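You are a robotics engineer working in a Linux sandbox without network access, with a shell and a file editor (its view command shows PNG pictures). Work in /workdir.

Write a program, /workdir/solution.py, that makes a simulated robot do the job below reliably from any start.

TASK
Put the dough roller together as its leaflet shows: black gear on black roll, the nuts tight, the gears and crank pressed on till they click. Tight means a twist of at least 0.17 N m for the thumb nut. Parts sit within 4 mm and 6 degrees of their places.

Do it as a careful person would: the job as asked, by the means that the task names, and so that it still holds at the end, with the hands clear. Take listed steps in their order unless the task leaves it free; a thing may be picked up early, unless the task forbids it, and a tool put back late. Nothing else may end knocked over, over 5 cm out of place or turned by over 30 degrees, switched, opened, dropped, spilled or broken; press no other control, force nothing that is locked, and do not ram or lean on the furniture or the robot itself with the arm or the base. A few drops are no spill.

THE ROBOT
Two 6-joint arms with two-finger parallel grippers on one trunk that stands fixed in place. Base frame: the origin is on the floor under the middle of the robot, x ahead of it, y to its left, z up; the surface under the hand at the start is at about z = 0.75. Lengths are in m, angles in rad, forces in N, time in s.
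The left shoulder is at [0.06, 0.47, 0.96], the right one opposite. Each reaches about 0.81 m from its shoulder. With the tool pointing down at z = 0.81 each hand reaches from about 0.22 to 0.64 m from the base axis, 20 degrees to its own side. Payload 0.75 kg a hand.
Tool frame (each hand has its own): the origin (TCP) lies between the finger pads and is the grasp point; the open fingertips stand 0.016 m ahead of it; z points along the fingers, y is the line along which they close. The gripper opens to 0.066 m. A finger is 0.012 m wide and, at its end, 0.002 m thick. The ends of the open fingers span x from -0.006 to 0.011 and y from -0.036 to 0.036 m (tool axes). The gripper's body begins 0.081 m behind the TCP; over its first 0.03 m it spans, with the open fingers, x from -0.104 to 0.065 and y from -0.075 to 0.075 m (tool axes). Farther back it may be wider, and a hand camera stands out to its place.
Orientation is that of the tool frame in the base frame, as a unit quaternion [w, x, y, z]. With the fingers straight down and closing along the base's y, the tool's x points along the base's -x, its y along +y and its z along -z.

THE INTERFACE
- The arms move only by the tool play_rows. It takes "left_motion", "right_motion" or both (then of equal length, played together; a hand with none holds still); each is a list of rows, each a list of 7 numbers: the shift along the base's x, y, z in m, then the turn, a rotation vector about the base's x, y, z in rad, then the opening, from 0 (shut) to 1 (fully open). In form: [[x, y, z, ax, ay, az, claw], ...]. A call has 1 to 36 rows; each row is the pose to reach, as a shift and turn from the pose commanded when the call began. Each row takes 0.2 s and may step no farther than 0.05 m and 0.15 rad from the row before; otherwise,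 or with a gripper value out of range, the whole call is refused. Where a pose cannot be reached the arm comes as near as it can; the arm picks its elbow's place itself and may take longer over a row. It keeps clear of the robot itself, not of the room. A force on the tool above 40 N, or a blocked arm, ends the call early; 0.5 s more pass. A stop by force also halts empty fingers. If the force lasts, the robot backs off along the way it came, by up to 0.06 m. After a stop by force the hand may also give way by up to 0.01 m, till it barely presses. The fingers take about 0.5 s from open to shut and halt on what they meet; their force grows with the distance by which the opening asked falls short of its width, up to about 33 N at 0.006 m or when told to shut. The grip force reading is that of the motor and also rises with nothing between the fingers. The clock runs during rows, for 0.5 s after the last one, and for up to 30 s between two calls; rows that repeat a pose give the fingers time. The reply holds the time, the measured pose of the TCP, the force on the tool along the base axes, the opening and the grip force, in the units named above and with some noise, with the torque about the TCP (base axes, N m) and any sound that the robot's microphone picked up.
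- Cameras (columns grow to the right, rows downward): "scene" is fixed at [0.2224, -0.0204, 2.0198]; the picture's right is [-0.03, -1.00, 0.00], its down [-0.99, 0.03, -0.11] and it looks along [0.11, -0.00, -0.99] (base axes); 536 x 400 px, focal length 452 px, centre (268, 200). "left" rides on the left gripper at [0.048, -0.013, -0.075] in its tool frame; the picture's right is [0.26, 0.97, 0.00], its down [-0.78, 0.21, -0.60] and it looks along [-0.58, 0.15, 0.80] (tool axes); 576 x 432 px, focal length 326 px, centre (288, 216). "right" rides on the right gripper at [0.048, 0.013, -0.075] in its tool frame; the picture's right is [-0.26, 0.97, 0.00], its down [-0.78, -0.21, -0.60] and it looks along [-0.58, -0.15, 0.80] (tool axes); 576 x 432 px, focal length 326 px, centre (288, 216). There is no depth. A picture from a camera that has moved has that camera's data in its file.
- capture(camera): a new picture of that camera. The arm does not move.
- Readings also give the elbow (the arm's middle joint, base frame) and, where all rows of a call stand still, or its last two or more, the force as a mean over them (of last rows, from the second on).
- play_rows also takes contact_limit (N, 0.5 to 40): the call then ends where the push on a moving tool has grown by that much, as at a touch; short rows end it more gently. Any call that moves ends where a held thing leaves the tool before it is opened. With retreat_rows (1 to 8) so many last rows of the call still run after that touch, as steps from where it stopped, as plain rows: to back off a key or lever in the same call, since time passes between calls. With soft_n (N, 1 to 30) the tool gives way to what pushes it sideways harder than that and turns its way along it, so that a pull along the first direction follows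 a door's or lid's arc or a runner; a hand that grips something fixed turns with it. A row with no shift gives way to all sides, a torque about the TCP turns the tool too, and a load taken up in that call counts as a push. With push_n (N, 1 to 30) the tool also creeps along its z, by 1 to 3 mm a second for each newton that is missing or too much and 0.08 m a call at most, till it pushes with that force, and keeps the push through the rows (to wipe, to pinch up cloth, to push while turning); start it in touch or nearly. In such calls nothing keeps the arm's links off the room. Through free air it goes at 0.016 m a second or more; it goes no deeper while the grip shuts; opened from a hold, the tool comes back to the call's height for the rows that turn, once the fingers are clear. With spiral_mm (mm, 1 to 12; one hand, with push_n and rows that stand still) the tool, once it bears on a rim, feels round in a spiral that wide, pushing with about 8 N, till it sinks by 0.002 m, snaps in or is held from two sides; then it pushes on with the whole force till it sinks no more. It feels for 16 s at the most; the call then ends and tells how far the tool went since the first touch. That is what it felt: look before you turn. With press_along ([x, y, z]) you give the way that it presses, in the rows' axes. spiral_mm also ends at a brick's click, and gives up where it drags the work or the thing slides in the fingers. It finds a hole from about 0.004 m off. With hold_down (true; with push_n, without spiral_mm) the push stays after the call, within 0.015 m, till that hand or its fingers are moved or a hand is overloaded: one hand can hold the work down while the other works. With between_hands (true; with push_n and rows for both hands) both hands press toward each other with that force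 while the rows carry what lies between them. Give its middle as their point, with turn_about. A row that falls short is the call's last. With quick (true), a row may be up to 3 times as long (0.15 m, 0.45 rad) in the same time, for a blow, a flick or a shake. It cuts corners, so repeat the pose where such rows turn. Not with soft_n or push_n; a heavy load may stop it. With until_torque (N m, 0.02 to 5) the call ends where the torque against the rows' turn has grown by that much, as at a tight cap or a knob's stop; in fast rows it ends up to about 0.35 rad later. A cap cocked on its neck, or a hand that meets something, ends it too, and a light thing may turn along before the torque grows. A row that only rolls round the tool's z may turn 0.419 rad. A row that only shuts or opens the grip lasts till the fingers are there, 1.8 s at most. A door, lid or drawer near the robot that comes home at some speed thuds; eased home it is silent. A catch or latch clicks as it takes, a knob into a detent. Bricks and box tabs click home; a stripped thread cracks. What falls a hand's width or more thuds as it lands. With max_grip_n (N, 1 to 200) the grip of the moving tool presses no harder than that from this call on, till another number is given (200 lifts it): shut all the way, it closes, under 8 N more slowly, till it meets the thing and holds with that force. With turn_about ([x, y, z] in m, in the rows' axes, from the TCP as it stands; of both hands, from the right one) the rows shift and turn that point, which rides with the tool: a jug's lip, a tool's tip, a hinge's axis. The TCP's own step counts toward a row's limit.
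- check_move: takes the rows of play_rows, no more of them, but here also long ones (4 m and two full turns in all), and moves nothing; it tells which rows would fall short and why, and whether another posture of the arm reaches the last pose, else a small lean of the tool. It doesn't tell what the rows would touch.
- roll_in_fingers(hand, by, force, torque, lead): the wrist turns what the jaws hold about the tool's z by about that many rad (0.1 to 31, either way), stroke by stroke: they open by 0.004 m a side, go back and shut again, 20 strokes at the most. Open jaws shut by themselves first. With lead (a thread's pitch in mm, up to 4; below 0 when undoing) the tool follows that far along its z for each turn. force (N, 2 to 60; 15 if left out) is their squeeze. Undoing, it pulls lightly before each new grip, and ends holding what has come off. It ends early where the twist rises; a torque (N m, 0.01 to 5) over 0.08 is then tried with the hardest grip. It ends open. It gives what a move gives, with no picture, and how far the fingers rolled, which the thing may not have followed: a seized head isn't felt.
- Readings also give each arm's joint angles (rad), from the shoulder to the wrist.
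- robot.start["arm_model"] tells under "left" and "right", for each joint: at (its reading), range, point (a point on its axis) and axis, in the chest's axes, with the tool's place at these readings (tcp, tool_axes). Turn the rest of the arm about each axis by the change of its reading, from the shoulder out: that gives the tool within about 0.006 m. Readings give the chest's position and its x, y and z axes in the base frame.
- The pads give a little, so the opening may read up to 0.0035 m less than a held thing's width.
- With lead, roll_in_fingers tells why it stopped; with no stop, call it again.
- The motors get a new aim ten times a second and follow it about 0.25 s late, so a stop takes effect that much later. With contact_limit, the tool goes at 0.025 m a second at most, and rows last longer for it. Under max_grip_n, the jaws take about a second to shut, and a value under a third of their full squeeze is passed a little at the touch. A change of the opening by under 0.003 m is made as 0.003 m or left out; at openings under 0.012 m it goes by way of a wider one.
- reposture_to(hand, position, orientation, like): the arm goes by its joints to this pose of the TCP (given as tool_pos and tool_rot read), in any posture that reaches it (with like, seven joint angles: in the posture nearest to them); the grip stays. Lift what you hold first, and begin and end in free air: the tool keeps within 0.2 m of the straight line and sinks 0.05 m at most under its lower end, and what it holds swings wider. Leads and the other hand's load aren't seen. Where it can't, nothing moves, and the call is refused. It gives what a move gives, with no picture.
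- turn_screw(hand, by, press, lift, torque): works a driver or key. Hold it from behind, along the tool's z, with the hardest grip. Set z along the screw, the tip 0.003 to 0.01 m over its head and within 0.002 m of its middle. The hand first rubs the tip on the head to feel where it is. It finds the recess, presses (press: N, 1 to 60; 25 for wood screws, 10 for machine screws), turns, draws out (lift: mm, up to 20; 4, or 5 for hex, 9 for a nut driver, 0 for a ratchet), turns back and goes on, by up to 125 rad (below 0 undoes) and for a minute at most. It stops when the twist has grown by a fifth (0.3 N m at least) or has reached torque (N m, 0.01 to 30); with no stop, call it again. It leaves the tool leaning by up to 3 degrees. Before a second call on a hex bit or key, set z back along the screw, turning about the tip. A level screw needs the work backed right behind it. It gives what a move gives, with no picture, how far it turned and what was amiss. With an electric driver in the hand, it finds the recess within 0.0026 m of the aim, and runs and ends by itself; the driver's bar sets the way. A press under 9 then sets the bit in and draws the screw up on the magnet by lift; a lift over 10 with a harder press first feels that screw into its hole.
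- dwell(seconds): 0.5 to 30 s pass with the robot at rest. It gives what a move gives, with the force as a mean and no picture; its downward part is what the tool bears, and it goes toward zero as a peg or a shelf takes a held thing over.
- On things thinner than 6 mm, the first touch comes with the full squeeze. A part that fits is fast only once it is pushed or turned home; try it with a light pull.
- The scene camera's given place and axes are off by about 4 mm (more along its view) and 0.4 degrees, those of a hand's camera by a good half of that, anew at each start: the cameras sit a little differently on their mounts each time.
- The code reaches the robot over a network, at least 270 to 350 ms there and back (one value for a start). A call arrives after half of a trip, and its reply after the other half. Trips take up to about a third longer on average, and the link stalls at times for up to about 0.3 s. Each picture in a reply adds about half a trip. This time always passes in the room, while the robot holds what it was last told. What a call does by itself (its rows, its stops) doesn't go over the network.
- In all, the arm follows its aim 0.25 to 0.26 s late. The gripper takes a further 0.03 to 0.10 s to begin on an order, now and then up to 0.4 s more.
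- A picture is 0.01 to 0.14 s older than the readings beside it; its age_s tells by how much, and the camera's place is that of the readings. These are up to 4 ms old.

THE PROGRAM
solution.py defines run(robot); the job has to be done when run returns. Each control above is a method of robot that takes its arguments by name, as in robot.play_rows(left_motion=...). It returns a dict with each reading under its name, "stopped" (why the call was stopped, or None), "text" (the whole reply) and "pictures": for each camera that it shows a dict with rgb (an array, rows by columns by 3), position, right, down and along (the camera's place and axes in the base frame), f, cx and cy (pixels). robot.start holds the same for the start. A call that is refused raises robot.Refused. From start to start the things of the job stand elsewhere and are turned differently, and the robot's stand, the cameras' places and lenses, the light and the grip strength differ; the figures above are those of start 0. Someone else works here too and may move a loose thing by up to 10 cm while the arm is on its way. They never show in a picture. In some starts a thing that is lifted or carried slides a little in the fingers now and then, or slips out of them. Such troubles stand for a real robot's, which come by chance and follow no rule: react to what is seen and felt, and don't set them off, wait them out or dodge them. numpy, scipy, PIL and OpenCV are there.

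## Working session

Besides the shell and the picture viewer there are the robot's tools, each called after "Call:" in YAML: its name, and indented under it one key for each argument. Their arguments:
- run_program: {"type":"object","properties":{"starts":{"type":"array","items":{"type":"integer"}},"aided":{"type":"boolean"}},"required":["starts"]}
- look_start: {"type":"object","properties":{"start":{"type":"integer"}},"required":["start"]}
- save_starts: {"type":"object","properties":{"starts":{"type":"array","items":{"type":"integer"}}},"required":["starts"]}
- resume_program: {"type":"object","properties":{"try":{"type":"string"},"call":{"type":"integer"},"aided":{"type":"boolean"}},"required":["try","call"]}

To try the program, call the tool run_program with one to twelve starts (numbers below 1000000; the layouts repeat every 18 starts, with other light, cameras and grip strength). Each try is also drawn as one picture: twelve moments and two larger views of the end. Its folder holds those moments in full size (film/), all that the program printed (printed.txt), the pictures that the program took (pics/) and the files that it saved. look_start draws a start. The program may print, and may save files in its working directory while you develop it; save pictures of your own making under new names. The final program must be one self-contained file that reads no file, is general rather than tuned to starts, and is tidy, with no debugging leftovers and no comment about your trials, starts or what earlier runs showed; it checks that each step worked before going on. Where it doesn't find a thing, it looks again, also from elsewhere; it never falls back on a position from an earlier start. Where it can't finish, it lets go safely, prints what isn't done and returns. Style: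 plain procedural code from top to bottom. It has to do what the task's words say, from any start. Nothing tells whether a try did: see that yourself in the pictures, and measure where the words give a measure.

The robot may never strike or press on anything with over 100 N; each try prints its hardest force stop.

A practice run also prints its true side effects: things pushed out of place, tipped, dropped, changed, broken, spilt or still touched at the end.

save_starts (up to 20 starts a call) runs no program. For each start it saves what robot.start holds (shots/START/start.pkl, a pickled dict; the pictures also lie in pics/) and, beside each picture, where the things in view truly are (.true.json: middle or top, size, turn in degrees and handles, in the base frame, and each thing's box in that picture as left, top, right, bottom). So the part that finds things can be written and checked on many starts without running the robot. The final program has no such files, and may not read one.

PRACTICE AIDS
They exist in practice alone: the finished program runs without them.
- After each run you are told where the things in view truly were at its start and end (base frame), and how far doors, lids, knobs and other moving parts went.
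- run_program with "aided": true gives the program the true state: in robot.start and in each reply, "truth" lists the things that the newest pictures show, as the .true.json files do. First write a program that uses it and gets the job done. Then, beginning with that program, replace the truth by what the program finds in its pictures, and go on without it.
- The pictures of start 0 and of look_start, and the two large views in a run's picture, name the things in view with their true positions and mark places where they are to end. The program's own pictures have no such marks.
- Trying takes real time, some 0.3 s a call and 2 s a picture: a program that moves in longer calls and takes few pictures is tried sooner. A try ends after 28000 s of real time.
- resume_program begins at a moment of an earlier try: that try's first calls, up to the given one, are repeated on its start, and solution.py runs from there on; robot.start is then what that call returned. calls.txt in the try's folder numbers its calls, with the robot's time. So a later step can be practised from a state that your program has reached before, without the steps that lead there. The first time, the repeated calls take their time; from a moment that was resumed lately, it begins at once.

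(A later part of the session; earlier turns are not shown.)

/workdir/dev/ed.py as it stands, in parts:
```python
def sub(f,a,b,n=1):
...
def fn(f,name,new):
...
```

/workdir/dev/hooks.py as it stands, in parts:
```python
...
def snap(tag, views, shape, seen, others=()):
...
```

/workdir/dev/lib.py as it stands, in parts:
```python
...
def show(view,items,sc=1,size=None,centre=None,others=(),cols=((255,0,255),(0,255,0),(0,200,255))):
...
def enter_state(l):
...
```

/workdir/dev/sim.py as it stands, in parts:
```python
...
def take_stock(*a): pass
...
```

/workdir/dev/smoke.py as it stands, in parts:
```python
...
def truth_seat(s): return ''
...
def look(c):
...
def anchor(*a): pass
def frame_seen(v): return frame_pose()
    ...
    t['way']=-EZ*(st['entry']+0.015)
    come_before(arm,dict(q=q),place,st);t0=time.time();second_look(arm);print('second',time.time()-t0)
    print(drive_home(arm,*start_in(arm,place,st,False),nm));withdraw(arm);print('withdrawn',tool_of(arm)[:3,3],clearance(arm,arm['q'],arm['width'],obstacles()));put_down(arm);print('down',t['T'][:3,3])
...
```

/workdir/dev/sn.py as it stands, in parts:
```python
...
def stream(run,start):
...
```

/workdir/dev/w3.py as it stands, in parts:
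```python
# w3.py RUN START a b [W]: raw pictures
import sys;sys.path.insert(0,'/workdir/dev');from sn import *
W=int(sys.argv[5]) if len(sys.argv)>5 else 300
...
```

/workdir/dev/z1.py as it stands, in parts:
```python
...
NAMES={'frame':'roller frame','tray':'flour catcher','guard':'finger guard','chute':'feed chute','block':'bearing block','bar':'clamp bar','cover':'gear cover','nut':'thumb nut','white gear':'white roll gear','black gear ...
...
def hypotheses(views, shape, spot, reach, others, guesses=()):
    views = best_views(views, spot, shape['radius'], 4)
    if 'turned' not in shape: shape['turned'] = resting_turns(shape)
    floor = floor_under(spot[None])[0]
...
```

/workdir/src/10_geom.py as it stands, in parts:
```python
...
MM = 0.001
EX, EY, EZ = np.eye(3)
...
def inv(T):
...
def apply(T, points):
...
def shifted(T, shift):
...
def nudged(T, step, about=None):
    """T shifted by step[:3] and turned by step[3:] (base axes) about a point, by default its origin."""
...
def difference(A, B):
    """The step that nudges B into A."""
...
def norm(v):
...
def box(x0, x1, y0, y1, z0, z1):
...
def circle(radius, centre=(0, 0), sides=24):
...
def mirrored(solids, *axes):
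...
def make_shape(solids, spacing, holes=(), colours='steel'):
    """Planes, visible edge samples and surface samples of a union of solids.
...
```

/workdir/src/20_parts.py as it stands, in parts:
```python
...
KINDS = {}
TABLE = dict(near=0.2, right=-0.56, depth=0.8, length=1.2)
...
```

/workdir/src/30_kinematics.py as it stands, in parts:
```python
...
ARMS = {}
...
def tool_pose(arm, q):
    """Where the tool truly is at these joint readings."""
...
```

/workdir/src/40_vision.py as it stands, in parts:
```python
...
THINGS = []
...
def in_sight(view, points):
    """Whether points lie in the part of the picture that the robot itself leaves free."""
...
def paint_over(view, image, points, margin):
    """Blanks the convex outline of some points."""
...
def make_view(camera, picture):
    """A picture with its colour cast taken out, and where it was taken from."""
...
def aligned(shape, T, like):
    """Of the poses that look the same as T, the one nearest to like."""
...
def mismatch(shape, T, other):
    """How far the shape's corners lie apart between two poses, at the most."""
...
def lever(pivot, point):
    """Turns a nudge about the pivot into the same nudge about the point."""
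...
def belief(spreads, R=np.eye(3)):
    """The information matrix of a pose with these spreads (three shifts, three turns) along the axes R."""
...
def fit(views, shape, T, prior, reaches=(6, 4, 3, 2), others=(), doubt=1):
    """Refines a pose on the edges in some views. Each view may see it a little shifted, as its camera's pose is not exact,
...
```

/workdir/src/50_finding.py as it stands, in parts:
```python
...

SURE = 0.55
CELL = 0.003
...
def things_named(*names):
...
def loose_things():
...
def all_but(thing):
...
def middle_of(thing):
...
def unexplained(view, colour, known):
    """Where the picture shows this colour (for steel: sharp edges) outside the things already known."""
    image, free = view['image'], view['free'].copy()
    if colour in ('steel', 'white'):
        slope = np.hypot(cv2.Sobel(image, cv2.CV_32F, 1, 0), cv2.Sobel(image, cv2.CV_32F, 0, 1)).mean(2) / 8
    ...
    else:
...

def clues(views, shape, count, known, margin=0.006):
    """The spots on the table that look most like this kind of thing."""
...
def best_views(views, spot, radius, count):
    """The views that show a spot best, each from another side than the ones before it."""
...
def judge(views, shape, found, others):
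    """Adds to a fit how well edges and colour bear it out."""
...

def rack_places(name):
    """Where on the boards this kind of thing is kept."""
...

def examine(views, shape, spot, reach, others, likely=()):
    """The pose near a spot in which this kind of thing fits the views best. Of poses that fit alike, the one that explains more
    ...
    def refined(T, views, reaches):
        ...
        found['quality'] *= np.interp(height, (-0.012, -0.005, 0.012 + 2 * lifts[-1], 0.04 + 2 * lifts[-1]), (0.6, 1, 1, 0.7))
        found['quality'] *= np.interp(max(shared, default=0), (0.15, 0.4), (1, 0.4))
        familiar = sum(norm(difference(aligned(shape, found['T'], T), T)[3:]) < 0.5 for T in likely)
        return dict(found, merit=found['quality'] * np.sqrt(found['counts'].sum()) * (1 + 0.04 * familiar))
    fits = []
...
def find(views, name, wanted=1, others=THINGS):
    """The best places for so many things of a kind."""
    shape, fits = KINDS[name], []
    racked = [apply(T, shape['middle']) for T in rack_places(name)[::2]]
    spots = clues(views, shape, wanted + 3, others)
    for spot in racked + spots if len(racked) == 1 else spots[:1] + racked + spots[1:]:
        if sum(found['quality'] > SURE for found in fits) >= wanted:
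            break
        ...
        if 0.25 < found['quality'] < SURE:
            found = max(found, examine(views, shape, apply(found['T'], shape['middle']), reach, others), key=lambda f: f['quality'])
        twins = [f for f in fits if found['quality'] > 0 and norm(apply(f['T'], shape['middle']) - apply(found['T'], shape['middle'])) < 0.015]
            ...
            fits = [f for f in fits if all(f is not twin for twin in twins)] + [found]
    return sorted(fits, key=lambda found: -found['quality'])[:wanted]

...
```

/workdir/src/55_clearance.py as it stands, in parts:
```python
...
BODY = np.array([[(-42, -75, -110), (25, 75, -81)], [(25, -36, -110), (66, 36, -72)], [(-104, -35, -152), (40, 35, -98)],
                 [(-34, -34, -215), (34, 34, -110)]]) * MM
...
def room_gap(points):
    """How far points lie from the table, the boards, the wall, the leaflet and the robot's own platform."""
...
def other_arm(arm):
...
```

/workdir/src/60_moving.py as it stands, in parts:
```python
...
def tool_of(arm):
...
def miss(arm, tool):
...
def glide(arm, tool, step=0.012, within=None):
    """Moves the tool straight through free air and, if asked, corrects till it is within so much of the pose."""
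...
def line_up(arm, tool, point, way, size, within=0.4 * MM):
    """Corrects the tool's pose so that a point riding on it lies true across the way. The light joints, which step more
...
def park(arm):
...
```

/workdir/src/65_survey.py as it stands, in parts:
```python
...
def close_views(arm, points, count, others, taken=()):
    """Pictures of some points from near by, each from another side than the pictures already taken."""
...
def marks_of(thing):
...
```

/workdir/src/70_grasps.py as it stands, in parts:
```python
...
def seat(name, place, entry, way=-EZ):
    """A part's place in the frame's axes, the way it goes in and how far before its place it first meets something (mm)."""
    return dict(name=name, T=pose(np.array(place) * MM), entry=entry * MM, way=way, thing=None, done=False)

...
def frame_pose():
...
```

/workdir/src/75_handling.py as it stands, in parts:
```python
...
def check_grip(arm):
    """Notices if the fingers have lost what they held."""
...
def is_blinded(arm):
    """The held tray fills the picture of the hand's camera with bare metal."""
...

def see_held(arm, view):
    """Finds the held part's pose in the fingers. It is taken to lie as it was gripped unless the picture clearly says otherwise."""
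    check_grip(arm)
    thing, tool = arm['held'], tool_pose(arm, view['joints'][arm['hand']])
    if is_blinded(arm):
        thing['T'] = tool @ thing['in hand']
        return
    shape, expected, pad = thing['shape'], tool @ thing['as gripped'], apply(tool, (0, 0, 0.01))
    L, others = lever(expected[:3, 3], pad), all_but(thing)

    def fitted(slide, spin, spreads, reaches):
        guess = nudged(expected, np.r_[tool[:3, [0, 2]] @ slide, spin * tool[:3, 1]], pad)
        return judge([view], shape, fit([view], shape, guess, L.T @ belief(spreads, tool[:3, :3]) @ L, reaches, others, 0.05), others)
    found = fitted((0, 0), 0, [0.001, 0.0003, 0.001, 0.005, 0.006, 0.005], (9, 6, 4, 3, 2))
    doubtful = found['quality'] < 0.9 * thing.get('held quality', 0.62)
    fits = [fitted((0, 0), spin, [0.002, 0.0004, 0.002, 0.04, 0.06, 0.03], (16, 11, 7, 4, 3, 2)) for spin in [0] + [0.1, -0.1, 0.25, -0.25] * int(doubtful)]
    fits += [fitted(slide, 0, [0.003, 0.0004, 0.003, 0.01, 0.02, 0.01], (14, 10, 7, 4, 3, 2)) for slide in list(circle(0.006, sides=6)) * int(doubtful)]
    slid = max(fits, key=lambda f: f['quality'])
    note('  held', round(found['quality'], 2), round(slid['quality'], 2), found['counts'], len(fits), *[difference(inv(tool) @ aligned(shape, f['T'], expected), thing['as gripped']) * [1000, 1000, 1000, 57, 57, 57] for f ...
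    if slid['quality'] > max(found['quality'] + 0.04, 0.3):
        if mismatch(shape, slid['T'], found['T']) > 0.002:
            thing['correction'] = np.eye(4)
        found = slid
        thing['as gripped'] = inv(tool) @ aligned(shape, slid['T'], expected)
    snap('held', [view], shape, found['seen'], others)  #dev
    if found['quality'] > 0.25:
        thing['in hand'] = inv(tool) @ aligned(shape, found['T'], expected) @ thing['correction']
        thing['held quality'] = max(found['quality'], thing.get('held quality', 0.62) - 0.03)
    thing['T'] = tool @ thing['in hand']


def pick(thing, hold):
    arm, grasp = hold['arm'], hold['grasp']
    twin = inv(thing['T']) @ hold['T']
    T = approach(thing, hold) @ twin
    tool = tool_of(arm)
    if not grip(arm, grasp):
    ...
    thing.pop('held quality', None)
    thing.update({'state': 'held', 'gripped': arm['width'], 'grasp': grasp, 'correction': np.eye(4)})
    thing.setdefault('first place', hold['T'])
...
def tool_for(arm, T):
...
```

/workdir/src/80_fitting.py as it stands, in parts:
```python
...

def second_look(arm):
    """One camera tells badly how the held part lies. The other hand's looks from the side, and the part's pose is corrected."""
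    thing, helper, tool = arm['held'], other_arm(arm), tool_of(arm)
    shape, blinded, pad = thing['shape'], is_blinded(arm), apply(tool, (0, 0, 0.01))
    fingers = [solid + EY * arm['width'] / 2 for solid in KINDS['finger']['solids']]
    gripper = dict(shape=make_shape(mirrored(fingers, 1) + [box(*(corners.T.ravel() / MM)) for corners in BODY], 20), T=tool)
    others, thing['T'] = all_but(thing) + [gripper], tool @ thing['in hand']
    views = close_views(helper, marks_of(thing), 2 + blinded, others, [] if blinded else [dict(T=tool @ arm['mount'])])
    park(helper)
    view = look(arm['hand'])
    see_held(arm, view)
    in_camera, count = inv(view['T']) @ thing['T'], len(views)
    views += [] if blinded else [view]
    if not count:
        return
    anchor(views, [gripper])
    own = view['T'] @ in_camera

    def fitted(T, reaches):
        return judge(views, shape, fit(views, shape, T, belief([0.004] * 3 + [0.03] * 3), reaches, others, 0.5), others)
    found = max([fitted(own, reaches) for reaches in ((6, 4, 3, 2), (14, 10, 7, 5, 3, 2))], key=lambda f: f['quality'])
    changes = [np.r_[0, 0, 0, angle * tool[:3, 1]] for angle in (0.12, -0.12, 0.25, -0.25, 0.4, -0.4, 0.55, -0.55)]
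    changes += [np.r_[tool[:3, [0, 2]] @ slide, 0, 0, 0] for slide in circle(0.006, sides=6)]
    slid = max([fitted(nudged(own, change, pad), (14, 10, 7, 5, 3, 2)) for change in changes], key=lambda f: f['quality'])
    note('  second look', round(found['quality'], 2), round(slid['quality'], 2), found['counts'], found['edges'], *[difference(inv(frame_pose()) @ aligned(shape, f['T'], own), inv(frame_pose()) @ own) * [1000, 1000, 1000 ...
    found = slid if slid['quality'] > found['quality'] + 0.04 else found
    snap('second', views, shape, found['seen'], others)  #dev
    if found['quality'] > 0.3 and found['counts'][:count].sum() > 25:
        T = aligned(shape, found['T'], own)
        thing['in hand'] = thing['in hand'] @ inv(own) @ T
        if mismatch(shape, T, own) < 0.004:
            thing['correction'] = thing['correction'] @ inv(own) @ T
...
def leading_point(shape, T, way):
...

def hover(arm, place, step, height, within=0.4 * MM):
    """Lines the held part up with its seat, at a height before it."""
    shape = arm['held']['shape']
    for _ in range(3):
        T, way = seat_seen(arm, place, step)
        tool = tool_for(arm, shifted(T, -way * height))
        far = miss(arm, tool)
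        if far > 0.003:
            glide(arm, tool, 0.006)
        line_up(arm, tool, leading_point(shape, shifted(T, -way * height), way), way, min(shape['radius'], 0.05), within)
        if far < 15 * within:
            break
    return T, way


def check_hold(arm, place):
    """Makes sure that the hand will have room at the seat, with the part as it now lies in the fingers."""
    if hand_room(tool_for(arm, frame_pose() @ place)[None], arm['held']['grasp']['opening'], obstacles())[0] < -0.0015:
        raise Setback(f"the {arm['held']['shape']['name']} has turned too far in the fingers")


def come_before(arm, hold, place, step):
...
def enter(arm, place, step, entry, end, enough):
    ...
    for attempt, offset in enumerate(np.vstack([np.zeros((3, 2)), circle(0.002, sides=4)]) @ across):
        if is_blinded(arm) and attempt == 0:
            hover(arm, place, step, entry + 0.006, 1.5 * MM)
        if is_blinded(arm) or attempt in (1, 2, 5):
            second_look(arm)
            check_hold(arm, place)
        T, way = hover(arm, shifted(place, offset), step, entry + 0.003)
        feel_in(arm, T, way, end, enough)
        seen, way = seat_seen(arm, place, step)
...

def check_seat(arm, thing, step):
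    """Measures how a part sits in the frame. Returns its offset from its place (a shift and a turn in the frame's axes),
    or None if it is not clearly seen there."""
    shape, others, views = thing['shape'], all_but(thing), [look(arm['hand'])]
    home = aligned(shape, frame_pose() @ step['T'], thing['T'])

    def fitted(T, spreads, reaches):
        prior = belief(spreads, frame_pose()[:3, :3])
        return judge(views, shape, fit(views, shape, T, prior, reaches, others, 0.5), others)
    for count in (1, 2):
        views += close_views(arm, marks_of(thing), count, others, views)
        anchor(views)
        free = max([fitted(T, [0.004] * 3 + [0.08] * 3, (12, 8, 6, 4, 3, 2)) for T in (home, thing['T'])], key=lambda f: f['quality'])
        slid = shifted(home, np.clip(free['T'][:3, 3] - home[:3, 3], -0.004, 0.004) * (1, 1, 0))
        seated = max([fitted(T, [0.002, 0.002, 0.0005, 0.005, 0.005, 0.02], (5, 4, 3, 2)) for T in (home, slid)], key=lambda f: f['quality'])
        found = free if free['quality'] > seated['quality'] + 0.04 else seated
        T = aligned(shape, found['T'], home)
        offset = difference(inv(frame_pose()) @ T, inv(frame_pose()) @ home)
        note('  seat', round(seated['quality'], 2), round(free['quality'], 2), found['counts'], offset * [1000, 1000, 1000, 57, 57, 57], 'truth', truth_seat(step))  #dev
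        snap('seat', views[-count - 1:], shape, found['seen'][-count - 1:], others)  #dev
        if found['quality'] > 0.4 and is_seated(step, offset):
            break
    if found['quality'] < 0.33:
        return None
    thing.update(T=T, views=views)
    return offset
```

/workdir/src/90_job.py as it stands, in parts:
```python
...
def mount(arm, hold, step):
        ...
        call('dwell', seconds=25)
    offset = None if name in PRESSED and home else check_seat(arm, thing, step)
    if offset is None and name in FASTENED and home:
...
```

```bash
cd /workdir && cp -r src bak/src_c14a && cat > /tmp/e1.py <<'EOF'
import sys; sys.path.insert(0,'/workdir/dev')
from ed import *
sub('50','''def examine(views, shape, spot, reach, others, likely=()):''','''def without_leaflet(view):
    """A copy of a view with the leaflet blanked out, as its drawings look much like parts."""
    free = view['free'].copy()
    for thing in things_named('leaflet'):
        corners = thing['shape']['corners']
        paint_over(view, free, apply(thing['T'], corners + 0.01 * np.sign(corners - thing['shape']['middle'])), 2)
    return dict(view, free=free)


def examine(views, shape, spot, reach, others, likely=()):''')
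sub('50','''    views = best_views(views, spot, shape['radius'], 4)
    if not views:''','''    views = best_views([without_leaflet(view) for view in views], spot, shape['radius'], 4)
    if not views:''')
sub('50','''        found['quality'] *= np.interp(max(shared, default=0), (0.15, 0.4), (1, 0.4))
''','''        found['quality'] *= np.interp(max(shared, default=0), (0.15, 0.4), (1, 0.4))
        found['quality'] *= np.interp(room_gap(corners + 0.05 * EZ).min(), (-0.03, -0.018), (0.4, 1))
''')
sub('50','''    image, free = view['image'], view['free'].copy()
''','''    image, free = view['image'], without_leaflet(view)['free']
''')
EOF
python3 /tmp/e1.py
cat > dev/a1.py <<'EOF'
# offline re-run of the stock taking on the survey views of a run
exec(open('dev/z1.py').read().split("def inspections")[0])
def survey_views(run,s):
    L=list(stream(run,s));end=[l for l in L if l.get('tag')=='surveyed'][0];pics=[l for l in L if 'pic' in l and l['call']<=end['call']]
    enter_state(end);V=[]
    for l in pics:
        for h in ARMS: ARMS[h]['q']=l['state']['arms'][h]['q'];ARMS[h]['width']=l['state']['arms'][h]['width']
        V.append(make_view(l['cam'],dict(l['pic'],rgb=cv2.imdecode(l['pic']['rgb'],1))))
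    truth={}
    for l in pics:
        for t in l['truth'] or []: truth[t['name']]=t
    return V,list(truth.values())
if __name__=='__main__':
  for s in sys.argv[2:]:
    V,truth=survey_views(int(sys.argv[1]),int(s));THINGS[:]=[t for t in THINGS if t['state']!='loose'];t0=time.time();out=[]
    def note(tag,name,q,*a): Q.append((name,q))
    Q=[];missing=take_stock(V[:24],0.45);Q=[x for x in Q if x[1]>0.45]
    for t,(name,q) in zip(loose_things(),Q):
        tt=[u for u in truth if NAMES[name] in u['name']];e=min([norm(middle_of(t)-u['centre']) for u in tt],default=-1)
        if q<0.58 or e>0.012 or e<0: out.append(f"{name} {q:.2f} e{e*1000:.0f}")
    print(s,len(V),f'{time.time()-t0:.0f}s','missing',missing,out,flush=True)
EOF
(python3 dev/a1.py 25 18 19 22 24 25 27 > /tmp/a1a.txt 2>&1 & python3 dev/a1.py 25 20 28 30 31 32 35 > /tmp/a1b.txt 2>&1; wait); cat /tmp/a1a.txt /tmp/a1b.txt
```

```text
18 24 20s missing [] ['block 0.59 e304', 'bar 0.71 e142', 'black gear 0.68 e-1000', 'crank 0.67 e-1000', 'nut 0.77 e94', 'nut 0.66 e336', 'nut 0.66 e395']
19 24 20s missing [] ['guard 0.56 e6', 'block 0.58 e248', 'bar 0.62 e236', 'black gear 0.63 e-1000', 'nut 0.72 e251', 'nut 0.66 e340', 'nut 0.61 e180', 'nut 0.60 e93', 'tray 0.73 e326', 'chute 0.72 e625']
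22 24 14s missing [] ['block 0.60 e422', 'block 0.57 e6', 'bar 0.66 e130', 'crank 0.58 e-1000', 'nut 0.74 e124', 'nut 0.67 e306', 'nut 0.67 e390']
24 24 20s missing [] ['block 0.63 e164', 'bar 0.73 e284', 'black gear 0.71 e-1000', 'crank 0.65 e-1000', 'nut 0.81 e156', 'nut 0.78 e261', 'nut 0.66 e187']
25 24 14s missing [] ['block 0.68 e447', 'block 0.57 e6', 'bar 0.74 e182', 'black gear 0.68 e-1000', 'crank 0.68 e-1000', 'nut 0.76 e354', 'nut 0.74 e253', 'nut 0.69 e65']
27 24 13s missing [] ['block 0.69 e340', 'bar 0.69 e93', 'black gear 0.72 e-1000', 'crank 0.68 e-1000', 'nut 0.73 e97', 'nut 0.72 e216', 'nut 0.72 e260']
20 24 20s missing [] ['block 0.63 e156', 'bar 0.68 e109', 'black gear 0.69 e-1000', 'crank 0.67 e-1000', 'nut 0.80 e415', 'nut 0.77 e404', 'nut 0.72 e249', 'chute 0.56 e969']
28 36 18s missing ['bar'] ['block 0.64 e398', 'black gear 0.79 e-1000', 'crank 0.70 e-1000', 'nut 0.79 e169', 'nut 0.74 e326', 'nut 0.72 e454']
30 24 14s missing [] ['block 0.65 e466', 'bar 0.66 e125', 'black gear 0.64 e-1000', 'crank 0.66 e-1000', 'nut 0.77 e205', 'nut 0.73 e123', 'nut 0.66 e246']
31 24 19s missing [] ['block 0.60 e419', 'bar 0.67 e298', 'crank 0.53 e-1000', 'nut 0.79 e203', 'nut 0.78 e266', 'nut 0.76 e193']
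32 24 15s missing [] ['block 0.56 e384', 'bar 0.73 e252', 'nut 0.73 e195', 'nut 0.68 e90', 'nut 0.61 e163']
35 24 14s missing [] ['block 0.77 e228', 'block 0.56 e2', 'bar 0.73 e132', 'black gear 0.76 e-1000', 'crank 0.66 e-1000', 'nut 0.76 e107', 'nut 0.74 e368', 'nut 0.67 e305']
```

```bash
cd /workdir && cat > dev/a1.py <<'EOF'
# offline re-run of the stock taking on the survey views of a run
exec(open('dev/z1.py').read().split("def inspections")[0])
def survey_views(run,s):
    L=list(stream(run,s));end=[l for l in L if l.get('tag')=='surveyed'][0];pics=[l for l in L if 'pic' in l and l['call']<=end['call']]
    enter_state(end);V=[]
    for l in pics:
        for h in ARMS: ARMS[h]['q']=l['state']['arms'][h]['q'];ARMS[h]['width']=l['state']['arms'][h]['width']
        V.append(make_view(l['cam'],dict(l['pic'],rgb=cv2.imdecode(l['pic']['rgb'],1))))
    return V,[t for l in pics for t in l['truth'] or []]
if __name__=='__main__':
  for s in sys.argv[2:]:
    V,truth=survey_views(int(sys.argv[1]),int(s));THINGS[:]=[t for t in THINGS if t['state']!='loose'];t0=time.time();out=[]
    def note(tag,name,q,c): Q.append((name,q,c))
    def truth_error(shape,T): return apply(T,shape['middle'])
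    Q=[];missing=take_stock(V[:24],0.45)
    for name,q,c in Q:
        tt=[u for u in truth if NAMES[name] in u['name']];e=min([norm(c-u['centre']) for u in tt],default=-0.001)
        if q<0.56 or e>0.012: out.append(f"{name} {q:.2f} e{e*1000:.0f} {(c*1000).round()}")
    print(s,len(V),f'{time.time()-t0:.0f}s','missing',missing,out,dict(TABLE),flush=True)
EOF
(python3 dev/a1.py 25 18 19 22 24 25 27 > /tmp/a1a.txt 2>&1 & python3 dev/a1.py 25 20 28 30 31 32 35 > /tmp/a1b.txt 2>&1; wait); cat /tmp/a1a.txt /tmp/a1b.txt | sed 's/np.float64//g' | cut -c1-220
```

```text
18 24 18s missing [] [] {'near': (0.24500000000000005), 'right': (-0.6429999999999999), 'depth': 0.8, 'length': 1.2}
19 24 20s missing [] ['crank 0.45 e-1 [ 699. -340.  772.]'] {'near': (0.34600000000000014), 'right': (-0.6369999999999999), 'depth': 0.8, 'length': 1.2}
22 24 14s missing [] [] {'near': (0.25000000000000006), 'right': (-0.6869999999999999), 'depth': 0.8, 'length': 1.2}
24 24 21s missing [] [] {'near': (0.2950000000000001), 'right': (-0.6409999999999999), 'depth': 0.8, 'length': 1.2}
25 24 15s missing [] [] {'near': (0.24800000000000005), 'right': (-0.6349999999999999), 'depth': 0.8, 'length': 1.2}
27 24 16s missing [] [] {'near': (0.2980000000000001), 'right': (-0.692), 'depth': 0.8, 'length': 1.2}
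20 24 19s missing [] ['chute 0.56 e969 [ 739. -622.  800.]'] {'near': (0.25000000000000006), 'right': (-0.6459999999999999), 'depth': 0.8, 'length': 1.2}
28 36 17s missing ['bar'] [] {'near': (0.2990000000000001), 'right': (-0.6829999999999999), 'depth': 0.8, 'length': 1.2}
30 24 15s missing [] [] {'near': (0.34600000000000014), 'right': (-0.6409999999999999), 'depth': 0.8, 'length': 1.2}
31 24 19s missing [] ['crank 0.53 e-1 [ 695. -341.  766.]'] {'near': (0.34500000000000014), 'right': (-0.6379999999999999), 'depth': 0.8, 'length': 1.2}
32 24 16s missing [] ['cover 0.79 e12 [ 388. -687.  803.]'] {'near': (0.24600000000000005), 'right': (-0.748), 'depth': 0.8, 'length': 1.2}
35 24 15s missing [] [] {'near': (0.2950000000000001), 'right': (-0.734), 'depth': 0.8, 'length': 1.2}
```

```bash
cd /workdir && cat > dev/a2.py <<'EOF'
exec(open('dev/a1.py').read().split("if __name__")[0])
V,truth=survey_views(25,20);THINGS[:]=[t for t in THINGS if t['shape']['name']!='chute'];sh=KINDS['chute']
print(clues(V,sh,6,THINGS))
f=find(V,'chute')[0];print(f['quality'],f['counts'],f['edges'],room_gap(apply(f['T'],sh['corners'])+0.05*EZ).min())
ims=[show(v,[(sh,S)],1.5,(260,220)) for v,S in zip(f['views'],f['seen'])]
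cv2.imwrite('pics/m.png',np.hstack(ims)[...,::-1])
for T in rack_places('chute')[::2]:
    g=examine(V,sh,apply(T,sh['middle']),0.008+0.4*sh['radius'],THINGS);print(g['quality'],apply(g['T'],sh['middle']))
EOF
python3 dev/a2.py
```

```text
[array([ 0.71, -0.63,  0.76]), array([ 0.57, -0.63,  0.76]), array([ 0.5 , -0.63,  0.76]), array([ 0.36, -0.63,  0.76]), array([0.55, 0.53, 0.76]), array([ 0.29, -0.61,  0.76])]
0.5567646564345636 [121  46   0  98] [0.66 0.43 0.   0.57] -0.008944862108120398
0.3537167674657318 [0.53 0.33 0.8 ]
0.768256933727191 [0.57 0.33 0.8 ]
```

View /workdir/pics/m.png

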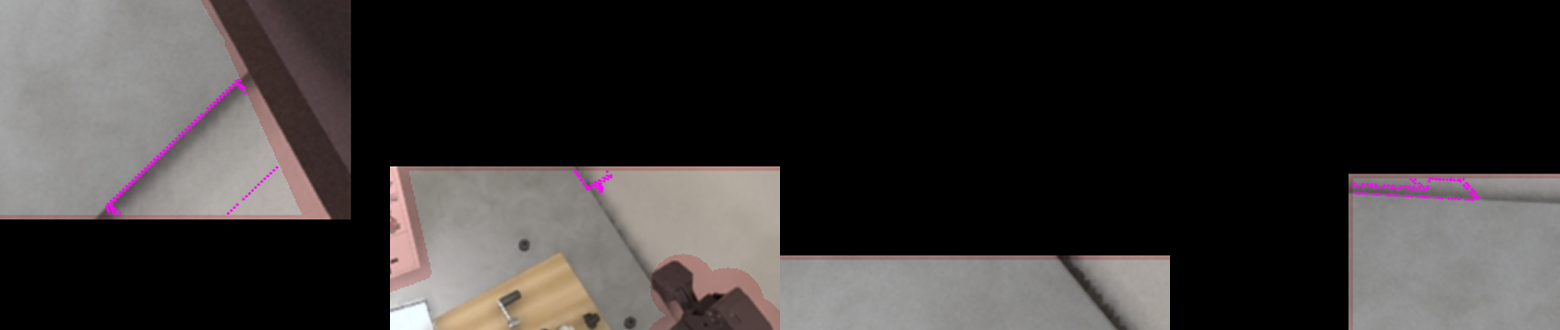

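```bash
cd /workdir && cat > /tmp/e2.py <<'EOF'
import sys; sys.path.insert(0,'/workdir/dev')
from ed import *
sub('50','''SURE = 0.55''','''SURE = 0.6''')
sub('50','''    racked = [apply(T, shape['middle']) for T in rack_places(name)[::2]]
    spots = clues(views, shape, wanted + 3, others)
    for spot in racked + spots if len(racked) == 1 else spots[:1] + racked + spots[1:]:
''','''    racked = [apply(T, shape['middle']) for T in rack_places(name)[::2]]
    for spot in racked + clues(views, shape, wanted + 4, others, 0.022 if shape['tint'] == 'steel' else 0.006):
''')
sub('50','''def clues(views, shape, count, known, margin=0.006):''','''def clues(views, shape, count, known, margin):''')
sub('50','''        found['quality'] *= np.interp(room_gap(corners + 0.05 * EZ).min(), (-0.03, -0.018), (0.4, 1))
''','''        found['quality'] *= np.interp(room_gap(corners + 0.05 * EZ).min(), (-0.03, -0.018), (0.4, 1))
        found['quality'] *= np.interp(max(in_sight(view, skin).mean() for view in views), (0.3, 0.7), (0.5, 1))
''')
EOF
python3 /tmp/e2.py; (python3 dev/a1.py 25 18 19 22 24 25 27 > /tmp/a1a.txt 2>&1 & python3 dev/a1.py 25 20 28 30 31 32 35 > /tmp/a1b.txt 2>&1; wait); cat /tmp/a1a.txt /tmp/a1b.txt | sed 's/{.*//g' | cut -c1-220
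```

```text
18 24 26s missing [] [] 
19 24 29s missing [] ['crank 0.45 e-1 [ 699. -340.  772.]'] 
22 24 25s missing [] [] 
24 24 20s missing [] [] 
25 24 24s missing [] [] 
27 24 17s missing [] [] 
20 24 23s missing [] [] 
28 36 25s missing [] [] 
30 24 20s missing [] [] 
31 24 29s missing [] ['crank 0.53 e-1 [ 695. -341.  765.]'] 
32 24 23s missing [] ['cover 0.79 e12 [ 388. -687.  803.]'] 
35 24 21s missing [] [] 
```

```bash
cd /workdir && cat > /tmp/e3.py <<'EOF'
import sys; sys.path.insert(0,'/workdir/dev')
from ed import *
# ---- seat check
fn('80','check_seat','''
def check_seat(arm, thing, step):
    """Measures how a part sits in the frame. Returns its offset from its place (a shift and a turn in the frame's axes),
    or None if it is not clearly seen there. A poor fit is held against all other ways in which the part might lie."""
    shape, others, views = thing['shape'], all_but(thing), [look(arm['hand'])]
    home = aligned(shape, frame_pose() @ step['T'], thing['T'])
    clear = 0.33 if step['name'] == 'nut' else max(0.48 - 0.05 * step['checks'], 0.33)
    step['checks'] += 1

    def fitted(T, spreads, reaches):
        prior = belief(spreads, frame_pose()[:3, :3])
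        return judge(views, shape, fit(views, shape, T, prior, reaches, others, 0.5), others)
    for count in (1, 2):
        views += close_views(arm, marks_of(thing), count, others, views)
        anchor(views)
        free = max([fitted(T, [0.004] * 3 + [0.08] * 3, (12, 8, 6, 4, 3, 2)) for T in (home, thing['T'])], key=quality_of)
        slid = shifted(home, np.clip(free['T'][:3, 3] - home[:3, 3], -0.004, 0.004) * (1, 1, 0))
        seated = max([fitted(T, [0.002, 0.002, 0.0005, 0.005, 0.005, 0.02], (5, 4, 3, 2)) for T in (home, slid)], key=quality_of)
        found = free if free['quality'] > seated['quality'] + 0.04 else seated
        if found['quality'] < 0.56 and step['name'] != 'nut':
            otherwise = examine(views, shape, apply(home, shape['middle']), 0.008 + 0.3 * shape['radius'], others)
            note('  otherwise', round(otherwise['quality'], 2), otherwise['quality'] and truth_error(shape, otherwise['T']))  #dev
            found = otherwise if otherwise['quality'] > found['quality'] + 0.08 else found
        T = aligned(shape, found['T'], home)
        offset = difference(inv(frame_pose()) @ T, inv(frame_pose()) @ home)
        note('  seat', round(seated['quality'], 2), round(free['quality'], 2), found['counts'], offset * [1000, 1000, 1000, 57, 57, 57], 'truth', truth_seat(step))  #dev
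        snap('seat', views[-count - 1:], shape, [T] * (count + 1), others)  #dev
        if found['quality'] > clear + 0.07 and is_seated(step, offset):
            break
    if found['quality'] < clear:
        return None
    thing.update(T=T, views=views)
    return offset
''')
sub('70',"way=way, thing=None, done=False)","way=way, thing=None, done=False, checks=0)")
sub('50','''def rack_places(name):''','''def quality_of(found):
    return found['quality']


def rack_places(name):''')
sub('50',"key=lambda f: f['quality'])","key=quality_of)",0)
sub('50',"sorted(fits, key=lambda found: -found['quality'])[:wanted]","sorted(fits, key=quality_of, reverse=True)[:wanted]")

# ---- held part
fn('75','see_held','''
def see_held(arm, view):
    """Finds the held part's pose in the fingers. It is taken to lie as it was gripped unless the picture clearly says otherwise;
    the bigger the change, the clearer it has to be, and a big one leaves the pose in doubt."""
    check_grip(arm)
    thing, tool = arm['held'], tool_pose(arm, view['joints'][arm['hand']])
    if is_blinded(arm):
        thing['T'] = tool @ thing['in hand']
        return
    shape, expected, pad = thing['shape'], tool @ thing['as gripped'], apply(tool, (0, 0, 0.01))
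    L, others = lever(expected[:3, 3], pad), all_but(thing)

    def fitted(slide, spin, spreads, reaches):
        guess = nudged(expected, np.r_[tool[:3, [0, 2]] @ slide, spin * tool[:3, 1]], pad)
        return judge([view], shape, fit([view], shape, guess, L.T @ belief(spreads, tool[:3, :3]) @ L, reaches, others, 0.05), others)

    def merit(slid):
        return slid['quality'] - min(8 * mismatch(shape, slid['T'], found['T']), 0.12)
    found = fitted((0, 0), 0, [0.001, 0.0003, 0.001, 0.005, 0.006, 0.005], (9, 6, 4, 3, 2))
    poor = int(found['quality'] < 0.9 * thing.get('held quality', 0.62))
    fits = [fitted((0, 0), spin, [0.002, 0.0004, 0.002, 0.04, 0.06, 0.03], (16, 11, 7, 4, 3, 2)) for spin in [0] + [0.1, -0.1, 0.25, -0.25] * poor]
    fits += [fitted(slide, 0, [0.003, 0.0004, 0.003, 0.01, 0.02, 0.01], (14, 10, 7, 4, 3, 2)) for slide in list(circle(0.006, sides=6)) * poor]
    slid = max(fits, key=merit)
    note('  held', round(found['quality'], 2), round(slid['quality'], 2), found['counts'], len(fits), *[difference(inv(tool) @ aligned(shape, f['T'], expected), thing['as gripped']) * [1000, 1000, 1000, 57, 57, 57] for f in (found, slid)], round(arm['width'] * 1000, 1))  #dev
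    if merit(slid) > max(found['quality'] + 0.03, 0.27):
        if mismatch(shape, slid['T'], found['T']) > 0.003:
            thing.update({'correction': np.eye(4), 'in doubt': True})
            note('  SLID', round(mismatch(shape, slid['T'], found['T']) * 1000, 1))  #dev
        found = slid
        thing['as gripped'] = inv(tool) @ aligned(shape, slid['T'], expected)
    snap('held', [view], shape, found['seen'], others)  #dev
    if found['quality'] > 0.25:
        thing['in hand'] = inv(tool) @ aligned(shape, found['T'], expected) @ thing['correction']
        thing['held quality'] = max(found['quality'], thing.get('held quality', 0.62) - 0.03)
    thing['T'] = tool @ thing['in hand']
''')
sub('75',"'grasp': grasp, 'correction': np.eye(4)})","'grasp': grasp, 'correction': np.eye(4), 'in doubt': thing['shape']['name'] in ('tray', 'chute')})")
fn('80','second_look','''
def second_look(arm):
    """One camera tells badly how the held part lies. The other hand's looks from two sides, and the part's pose is corrected."""
    thing, helper, tool = arm['held'], other_arm(arm), tool_of(arm)
    shape, blinded, pad = thing['shape'], is_blinded(arm), apply(tool, (0, 0, 0.01))
    fingers = [solid + EY * arm['width'] / 2 for solid in KINDS['finger']['solids']]
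    gripper = dict(shape=make_shape(mirrored(fingers, 1) + [box(*(corners.T.ravel() / MM)) for corners in BODY], 20), T=tool)
    others, thing['T'] = all_but(thing) + [gripper], tool @ thing['in hand']
    views = close_views(helper, marks_of(thing), 2 + blinded, others, [] if blinded else [dict(T=tool @ arm['mount'])])
    park(helper)
    view = look(arm['hand'])
    see_held(arm, view)
    thing['in doubt'] = False
    if not views:
        return
    anchor(views, [gripper])
    own = (frame_pose() if blinded else frame_pose() @ inv(frame_seen(view)) @ frame_pose()) @ inv(frame_pose()) @ thing['T']

    def fitted(T, reaches):
        return judge(views, shape, fit(views, shape, T, belief([0.004] * 3 + [0.03] * 3), reaches, others, 0.5), others)
    found = max([fitted(own, reaches) for reaches in ((6, 4, 3, 2), (14, 10, 7, 5, 3, 2))], key=quality_of)
    changes = [np.r_[0, 0, 0, angle * tool[:3, 1]] for angle in (0.12, -0.12, 0.25, -0.25, 0.4, -0.4, 0.55, -0.55)]
    changes += [np.r_[tool[:3, [0, 2]] @ slide, 0, 0, 0] for slide in circle(0.006, sides=6)]
    slid = max([fitted(nudged(own, change, pad), (14, 10, 7, 5, 3, 2)) for change in changes], key=quality_of)
    note('  second look', round(found['quality'], 2), round(slid['quality'], 2), found['counts'], found['edges'], *[difference(inv(frame_pose()) @ aligned(shape, f['T'], own), inv(frame_pose()) @ own) * [1000, 1000, 1000, 57, 57, 57] for f in (found, slid)], truth_error(shape, found['T']))  #dev
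    found = slid if slid['quality'] > found['quality'] + 0.04 else found
    snap('second', views, shape, found['seen'], others)  #dev
    if found['quality'] > 0.3 and found['counts'].sum() > 25:
        change = inv(own) @ aligned(shape, found['T'], own)
        thing.update({'in hand': thing['in hand'] @ change, 'correction': thing['correction'] @ change})
''')
sub('80',"own = (frame_pose() if blinded else frame_pose() @ inv(frame_seen(view)) @ frame_pose()) @ inv(frame_pose()) @ thing['T']","own = thing['T'] if blinded else frame_pose() @ inv(frame_seen(view)) @ thing['T']")
sub('80','''        if is_blinded(arm) and attempt == 0:
            hover(arm, place, step, entry + 0.006, 1.5 * MM)
        if is_blinded(arm) or attempt in (1, 2, 5):
            second_look(arm)
            check_hold(arm, place)
        T, way = hover(arm, shifted(place, offset), step, entry + 0.003)
''','''        if is_blinded(arm) and attempt or attempt in (1, 2, 5):
            second_look(arm)
            check_hold(arm, place)
        T, way = hover(arm, shifted(place, offset), step, entry + 0.003)
''')
fn('80','hover','''
def hover(arm, place, step, height, within=0.4 * MM):
    """Lines the held part up with its seat, at a height before it. While its pose is in doubt it keeps a little farther off,
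    and the other hand looks at it."""
    thing = arm['held']
    for _ in range(5):
        T, way = seat_seen(arm, place, step)
        aloft = shifted(T, -way * (height + 0.005 * thing['in doubt']))
        tool = tool_for(arm, aloft)
        far = miss(arm, tool)
        if far > 0.003:
            glide(arm, tool, 0.006)
        if thing['in doubt']:
            second_look(arm)
            check_hold(arm, place)
            continue
        line_up(arm, tool, leading_point(thing['shape'], aloft, way), way, min(thing['shape']['radius'], 0.05), within)
        if far < 15 * within:
            break
    return T, way
''')
EOF
python3 /tmp/e3.py && python3 dev/lint.py | tail -5; grep -n "held\b\|SLID" runs/025_start25/trace.txt | tail -12 | cut -c1-200
```

```text
unused local stops in drag
unused local before in forget_frame
unused local name in truths
unused local way in where
unused ['FORCE_SECOND', 'SNAPS', 'TRUTH', 'across_x', 'pic', 'run', 'sys', 'truths']
613:[1236 2607s cpu155 p231]   held 0.77 0.76 [85] 1 [-0.3   0.15 -0.06  0.01 -0.   -0.05] [-0.19  0.01 -0.01  0.18  0.13 -0.04] 2.2
616:[1244 2620s cpu155 p232]   held 0.79 0.78 [86] 1 [-0.36  0.19  0.    0.01  0.   -0.09] [-0.33  0.19  0.01  0.06  0.04 -0.12] 2.3
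620:[1255 2647s cpu156 p233]   held 0.71 0.81 [75] 11 [ 0.43 -0.4  -2.35  0.21 -0.1   0.3 ] [ 0.65 -2.15 -3.19  1.85 -0.42  0.88] 2.4
623:[1264 2675s cpu157 p236]   held 0.72 0.8 [86] 11 [-0.68  0.52  3.2  -0.29  0.18 -0.17] [-1.24  0.63  4.58  0.07  0.29 -0.37] 2.3
626:[1265 2675s cpu159 p237]   held 0.59 0.75 [79] 11 [ 0.47  0.99 -0.84 -0.17  0.05  0.19] [ 7.11 -1.02  0.77  1.72  7.26  0.71] 2.3
629:[1271 2687s cpu159 p238]   held 0.7 0.72 [73] 1 [ 0.35  0.01 -1.01  0.05 -0.08  0.17] [-0.22 -0.66 -1.69  0.58 -1.    0.43] 2.3
633:[1281 2710s cpu160 p239]   held 0.58 0.64 [72] 11 [-0.87  0.14 -1.52  0.22 -0.12 -0.45] [-8.55  3.14 -5.52 -2.01 -9.62 -1.07] 2.2
659:[1330 2837s cpu177 p257]   held 0.53 0.79 [66] 11 [-1.89  1.02  0.38  0.13 -0.13  0.31] [-6.24 -0.9   9.52  2.12 -6.32  0.36] 2.3
660:[1332 2841s cpu177 p258]   held 0.77 0.76 [67] 1 [-0.51  0.06 -0.12  0.04 -0.02  0.  ] [-0.8  -0.73  0.27  1.11 -0.05  0.38] 2.3
663:[1335 2845s cpu177 p259]   held 0.77 0.77 [68] 1 [-0.48 -0.05 -0.13  0.06 -0.02 -0.02] [-0.83 -0.62  0.51  0.77 -0.3   0.11] 2.3
666:[1341 2855s cpu177 p260]   held 0.77 0.76 [68] 1 [-0.36 -0.03 -0.05  0.07 -0.02 -0.08] [-1.1  -1.56  0.78  1.75 -0.22  0.28] 2.3
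670:[1355 2880s cpu177 p261]   held 0.77 0.76 [69] 1 [-0.38  0.02 -0.    0.07 -0.02 -0.06] [-0.97 -0.78  0.93  0.89 -0.42  0.04] 2.3
```

```bash
cd /workdir && for s in 18 19 20 22 24 25 28 32 35; do echo "== $s"; awk '/PLAN chute/{p=1} p' runs/025_start$s/trace.txt | grep -E "PLAN|entry|second look|seat |STEP|SETBACK|  frame " | sed -E 's/^\[([0-9]+)[^]]*\]/\1/' | awk '{ if ($2=="frame") {n++; c=c" "$5} else { if (c!="") print "   frame counts" c; c=""; print } }' | cut -c1-190 | head -14; done
```

```text
== 18
1621 PLAN chute inf
1621 SETBACK no way to take hold of the chute
1675 PLAN chute inf
1675 SETBACK no way to take hold of the chute
1765 PLAN chute inf
1765 SETBACK no way to take hold of the chute
1884 SETBACK the chute is not to be found
1889 PLAN chute 0.4 left [51.45  3.   68.92] [ 0.29  0.35 -0.89] [ 0.71 -0.02 -0.71] [ 0.  46.1]
   frame counts [0] [0] [0] [0]
1928   entry chute 0 24.3 seen (2.2 -0.1 24.3) of 3.0
   frame counts [475
1935   second look 0.69 0.7 [383 338   0] [0.71 0.79 0.  ] [-0.87 -0.16 -1.08 -0.67  0.48 -0.25] [-0.69 -0.03 -0.84 -0.67  0.43 -0.23] at [450.   7. 883.] up [-0.   -0.02  1.  ] err [-4.  1.
   frame counts [0] [0]
1949   entry chute 1 -1.9 seen (-0.4 0.5 -1.9) of 3.0
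== 19
1424 PLAN chute 7.2 left [  0.   -17.    48.48] [ 0.34 -0.78 -0.52] [ 0.5  -0.66 -0.56] None
1450 PLAN chute 1.4 left [ 51.45 -15.    59.52] [-0.    0.14 -0.99] [ 0.87  0.02 -0.5 ] [ 0.  46.1]
   frame counts [43] [0]
1466 SETBACK out of reach
1478 PLAN chute 0.4 left [-51.45   3.    68.92] [ 0.16 -0.35 -0.92] [ 0.71  0.01 -0.71] [ 0.  46.1]
   frame counts [0] [0] [9] [14]
1508   entry chute 0 -0.9 seen (-0.0 -0.2 -0.9) of 3.0
   frame counts [52
1514   seat 0.77 0.74 [225 216] [ 0.01 -0.38 -0.6  -0.02 -0.27  0.02] truth (array([ 1. , -0.2, -0.7]), 1, None)
1514 STEP chute done
== 20
1531 PLAN chute 0.1 left [-51.45   3.    68.92] [ 0. -0. -1.] [ 0. -0. -1.] [ 0.  46.1]
   frame counts [91]
1543 SETBACK out of reach
1556 PLAN chute 0.4 left [-51.45   3.    68.92] [ 0.05 -0.78 -0.62] [ 0. -0. -1.] [ 0.  46.1]
   frame counts [47] [49] [46] [49]
1615   entry chute 0 3.2 seen (2.9 0.5 3.3) of 3.0
   frame counts [221
1622   second look 0.76 0.77 [268 345   0] [0.83 0.79 0.  ] [-4.34  0.19 -4.47 -1.01  3.89  0.88] [-4.29  0.18 -4.38 -1.    3.87  0.88] at [452.   9. 879.] up [-0.03 -0.01  1.  ] err [ 3. -1
   frame counts [45] [46]
1643   entry chute 1 1.7 seen (0.5 0.6 1.6) of 3.0
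   frame counts [57
1649   seat 0.76 0.78 [194 293] [ 0.79 -0.19 -0.82 -0.51  0.11 -0.34] truth (array([ 0.4, -0.1, -0.7]), 2, None)
1649 STEP chute done
== 22
1450 PLAN chute 0.4 left [-51.45   3.    68.92] [ 0.41  0.41 -0.81] [ 0.5  -0.   -0.87] [ 0.  46.1]
   frame counts [33] [33] [34] [40]
1477   entry chute 0 0.2 seen (0.6 -0.8 0.2) of 3.0
   frame counts [
1483   seat 0.62 0.64 [221 309] [ 0.74 -1.25  0.18  0.28  0.19 -0.51] truth (array([ 1.6, -1.1, -0.7]), 0, None)
1483 STEP chute done
== 24
1285 PLAN chute inf
1296 PLAN chute inf
1310 PLAN chute 5.3 left [51.45  3.   68.92] [ 0.27 -0.53 -0.8 ] [-0.3  -0.52 -0.8 ] None
1331 PLAN chute 1.3 left [ 51.45 -15.    59.52] [ 0.07  0.12 -0.99] [ 0.87 -0.01 -0.5 ] [ 0.  46.1]
   frame counts [0] [0] [0] [0]
1364   entry chute 0 1.0 seen (1.2 2.1 1.0) of 3.0
   frame counts [23
1370   seat 0.75 0.76 [322 289] [ 0.69 -0.01  0.71  0.05  0.22 -0.08] truth (array([ 0.3, -1.1, -0.7]), 0, None)
1370 STEP chute done
== 25
1219 PLAN chute 0.4 left [51.45  3.   68.92] [ 0.32  0.22 -0.92] [ 0.71 -0.03 -0.71] [ 0.  46.1]
   frame counts [7] [7] [8] [15]
1255   entry chute 0 23.8 seen (-1.2 -2.1 23.8) of 3.0
   frame counts [263
1264   second look 0.68 0.67 [333 462   0] [0.73 0.72 0.  ] [ 0.32  1.04  0.36  1.58 -2.35 -1.1 ] [ 0.35  1.06  0.46  1.64 -2.31 -1.15] at [451.  11. 880.] up [0.   0.03 1.  ] err [ 2.  5. -
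   frame counts [15] [5] [16]
1281   entry chute 1 0.6 seen (4.7 -13.8 0.6) of 3.0
   frame counts [
1287   seat 0.41 0.54 [247 248] [  1.71 -19.33  -5.63 -16.9   -1.02   0.21] truth (array([  1.3, -12.1, -19.7]), 34, None)
   frame counts [
1291   seat 0.33 0.37 [228 301 398 269] [ 0.63 -4.76 -0.92  0.07  0.22 -0.19] truth (array([  1.3, -12.1, -19.7]), 34, None)
1291 STEP chute NOT DONE
1297 PLAN chute 1.4 left [-51.45  21.    78.32] [ 0.14 -0.   -0.99] [ 0.26 -0.01 -0.97] [ 0.  46.1]
1299 SETBACK the chute is not where it was
== 28
1341 PLAN chute 0.2 left [-51.45   3.    68.92] [ 0.23 -0.19 -0.95] [ 0.5   0.01 -0.87] [ 0.  46.1]
   frame counts [32] [33] [35] [39]
1373   entry chute 0 0.8 seen (0.3 0.5 0.8) of 3.0
   frame counts [51
1379   seat 0.77 0.71 [190 227] [ 1.35  0.19  0.56 -0.12 -0.29  0.03] truth (array([ 1.6, -0.2, -0.7]), 1, None)
1379 STEP chute done
== 32
1221 PLAN chute 0.4 left [-51.45   3.    68.92] [-0.08 -0.39 -0.92] [ 0.71 -0.01 -0.71] [ 0.  46.1]
   frame counts [0] [0] [9] [14]
1267   entry chute 0 1.8 seen (0.7 -1.8 1.8) of 3.0
   frame counts [
1273   seat 0.78 0.76 [234 231] [ 0.09  0.27  0.05 -0.66 -0.03  0.19] truth (array([-1. , -0.2, -0.7]), 2, None)
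1273 STEP chute done
== 35
1747 PLAN chute 0.7 right [-51.45   3.    68.92] [ 0.01 -0.14 -0.99] [ 0.86  0.06 -0.5 ] [ 0.  46.1]
   frame counts [0] [0] [0] [0]
1788   entry chute 0 -0.3 seen (-1.0 -0.1 -0.3) of 3.0
   frame counts [67
1794   seat 0.77 0.78 [227 186] [ 0.51  0.28 -0.17 -0.24 -0.26 -0.23] truth (array([-0.5, -1. , -0.7]), 1, None)
1794 STEP chute done
```

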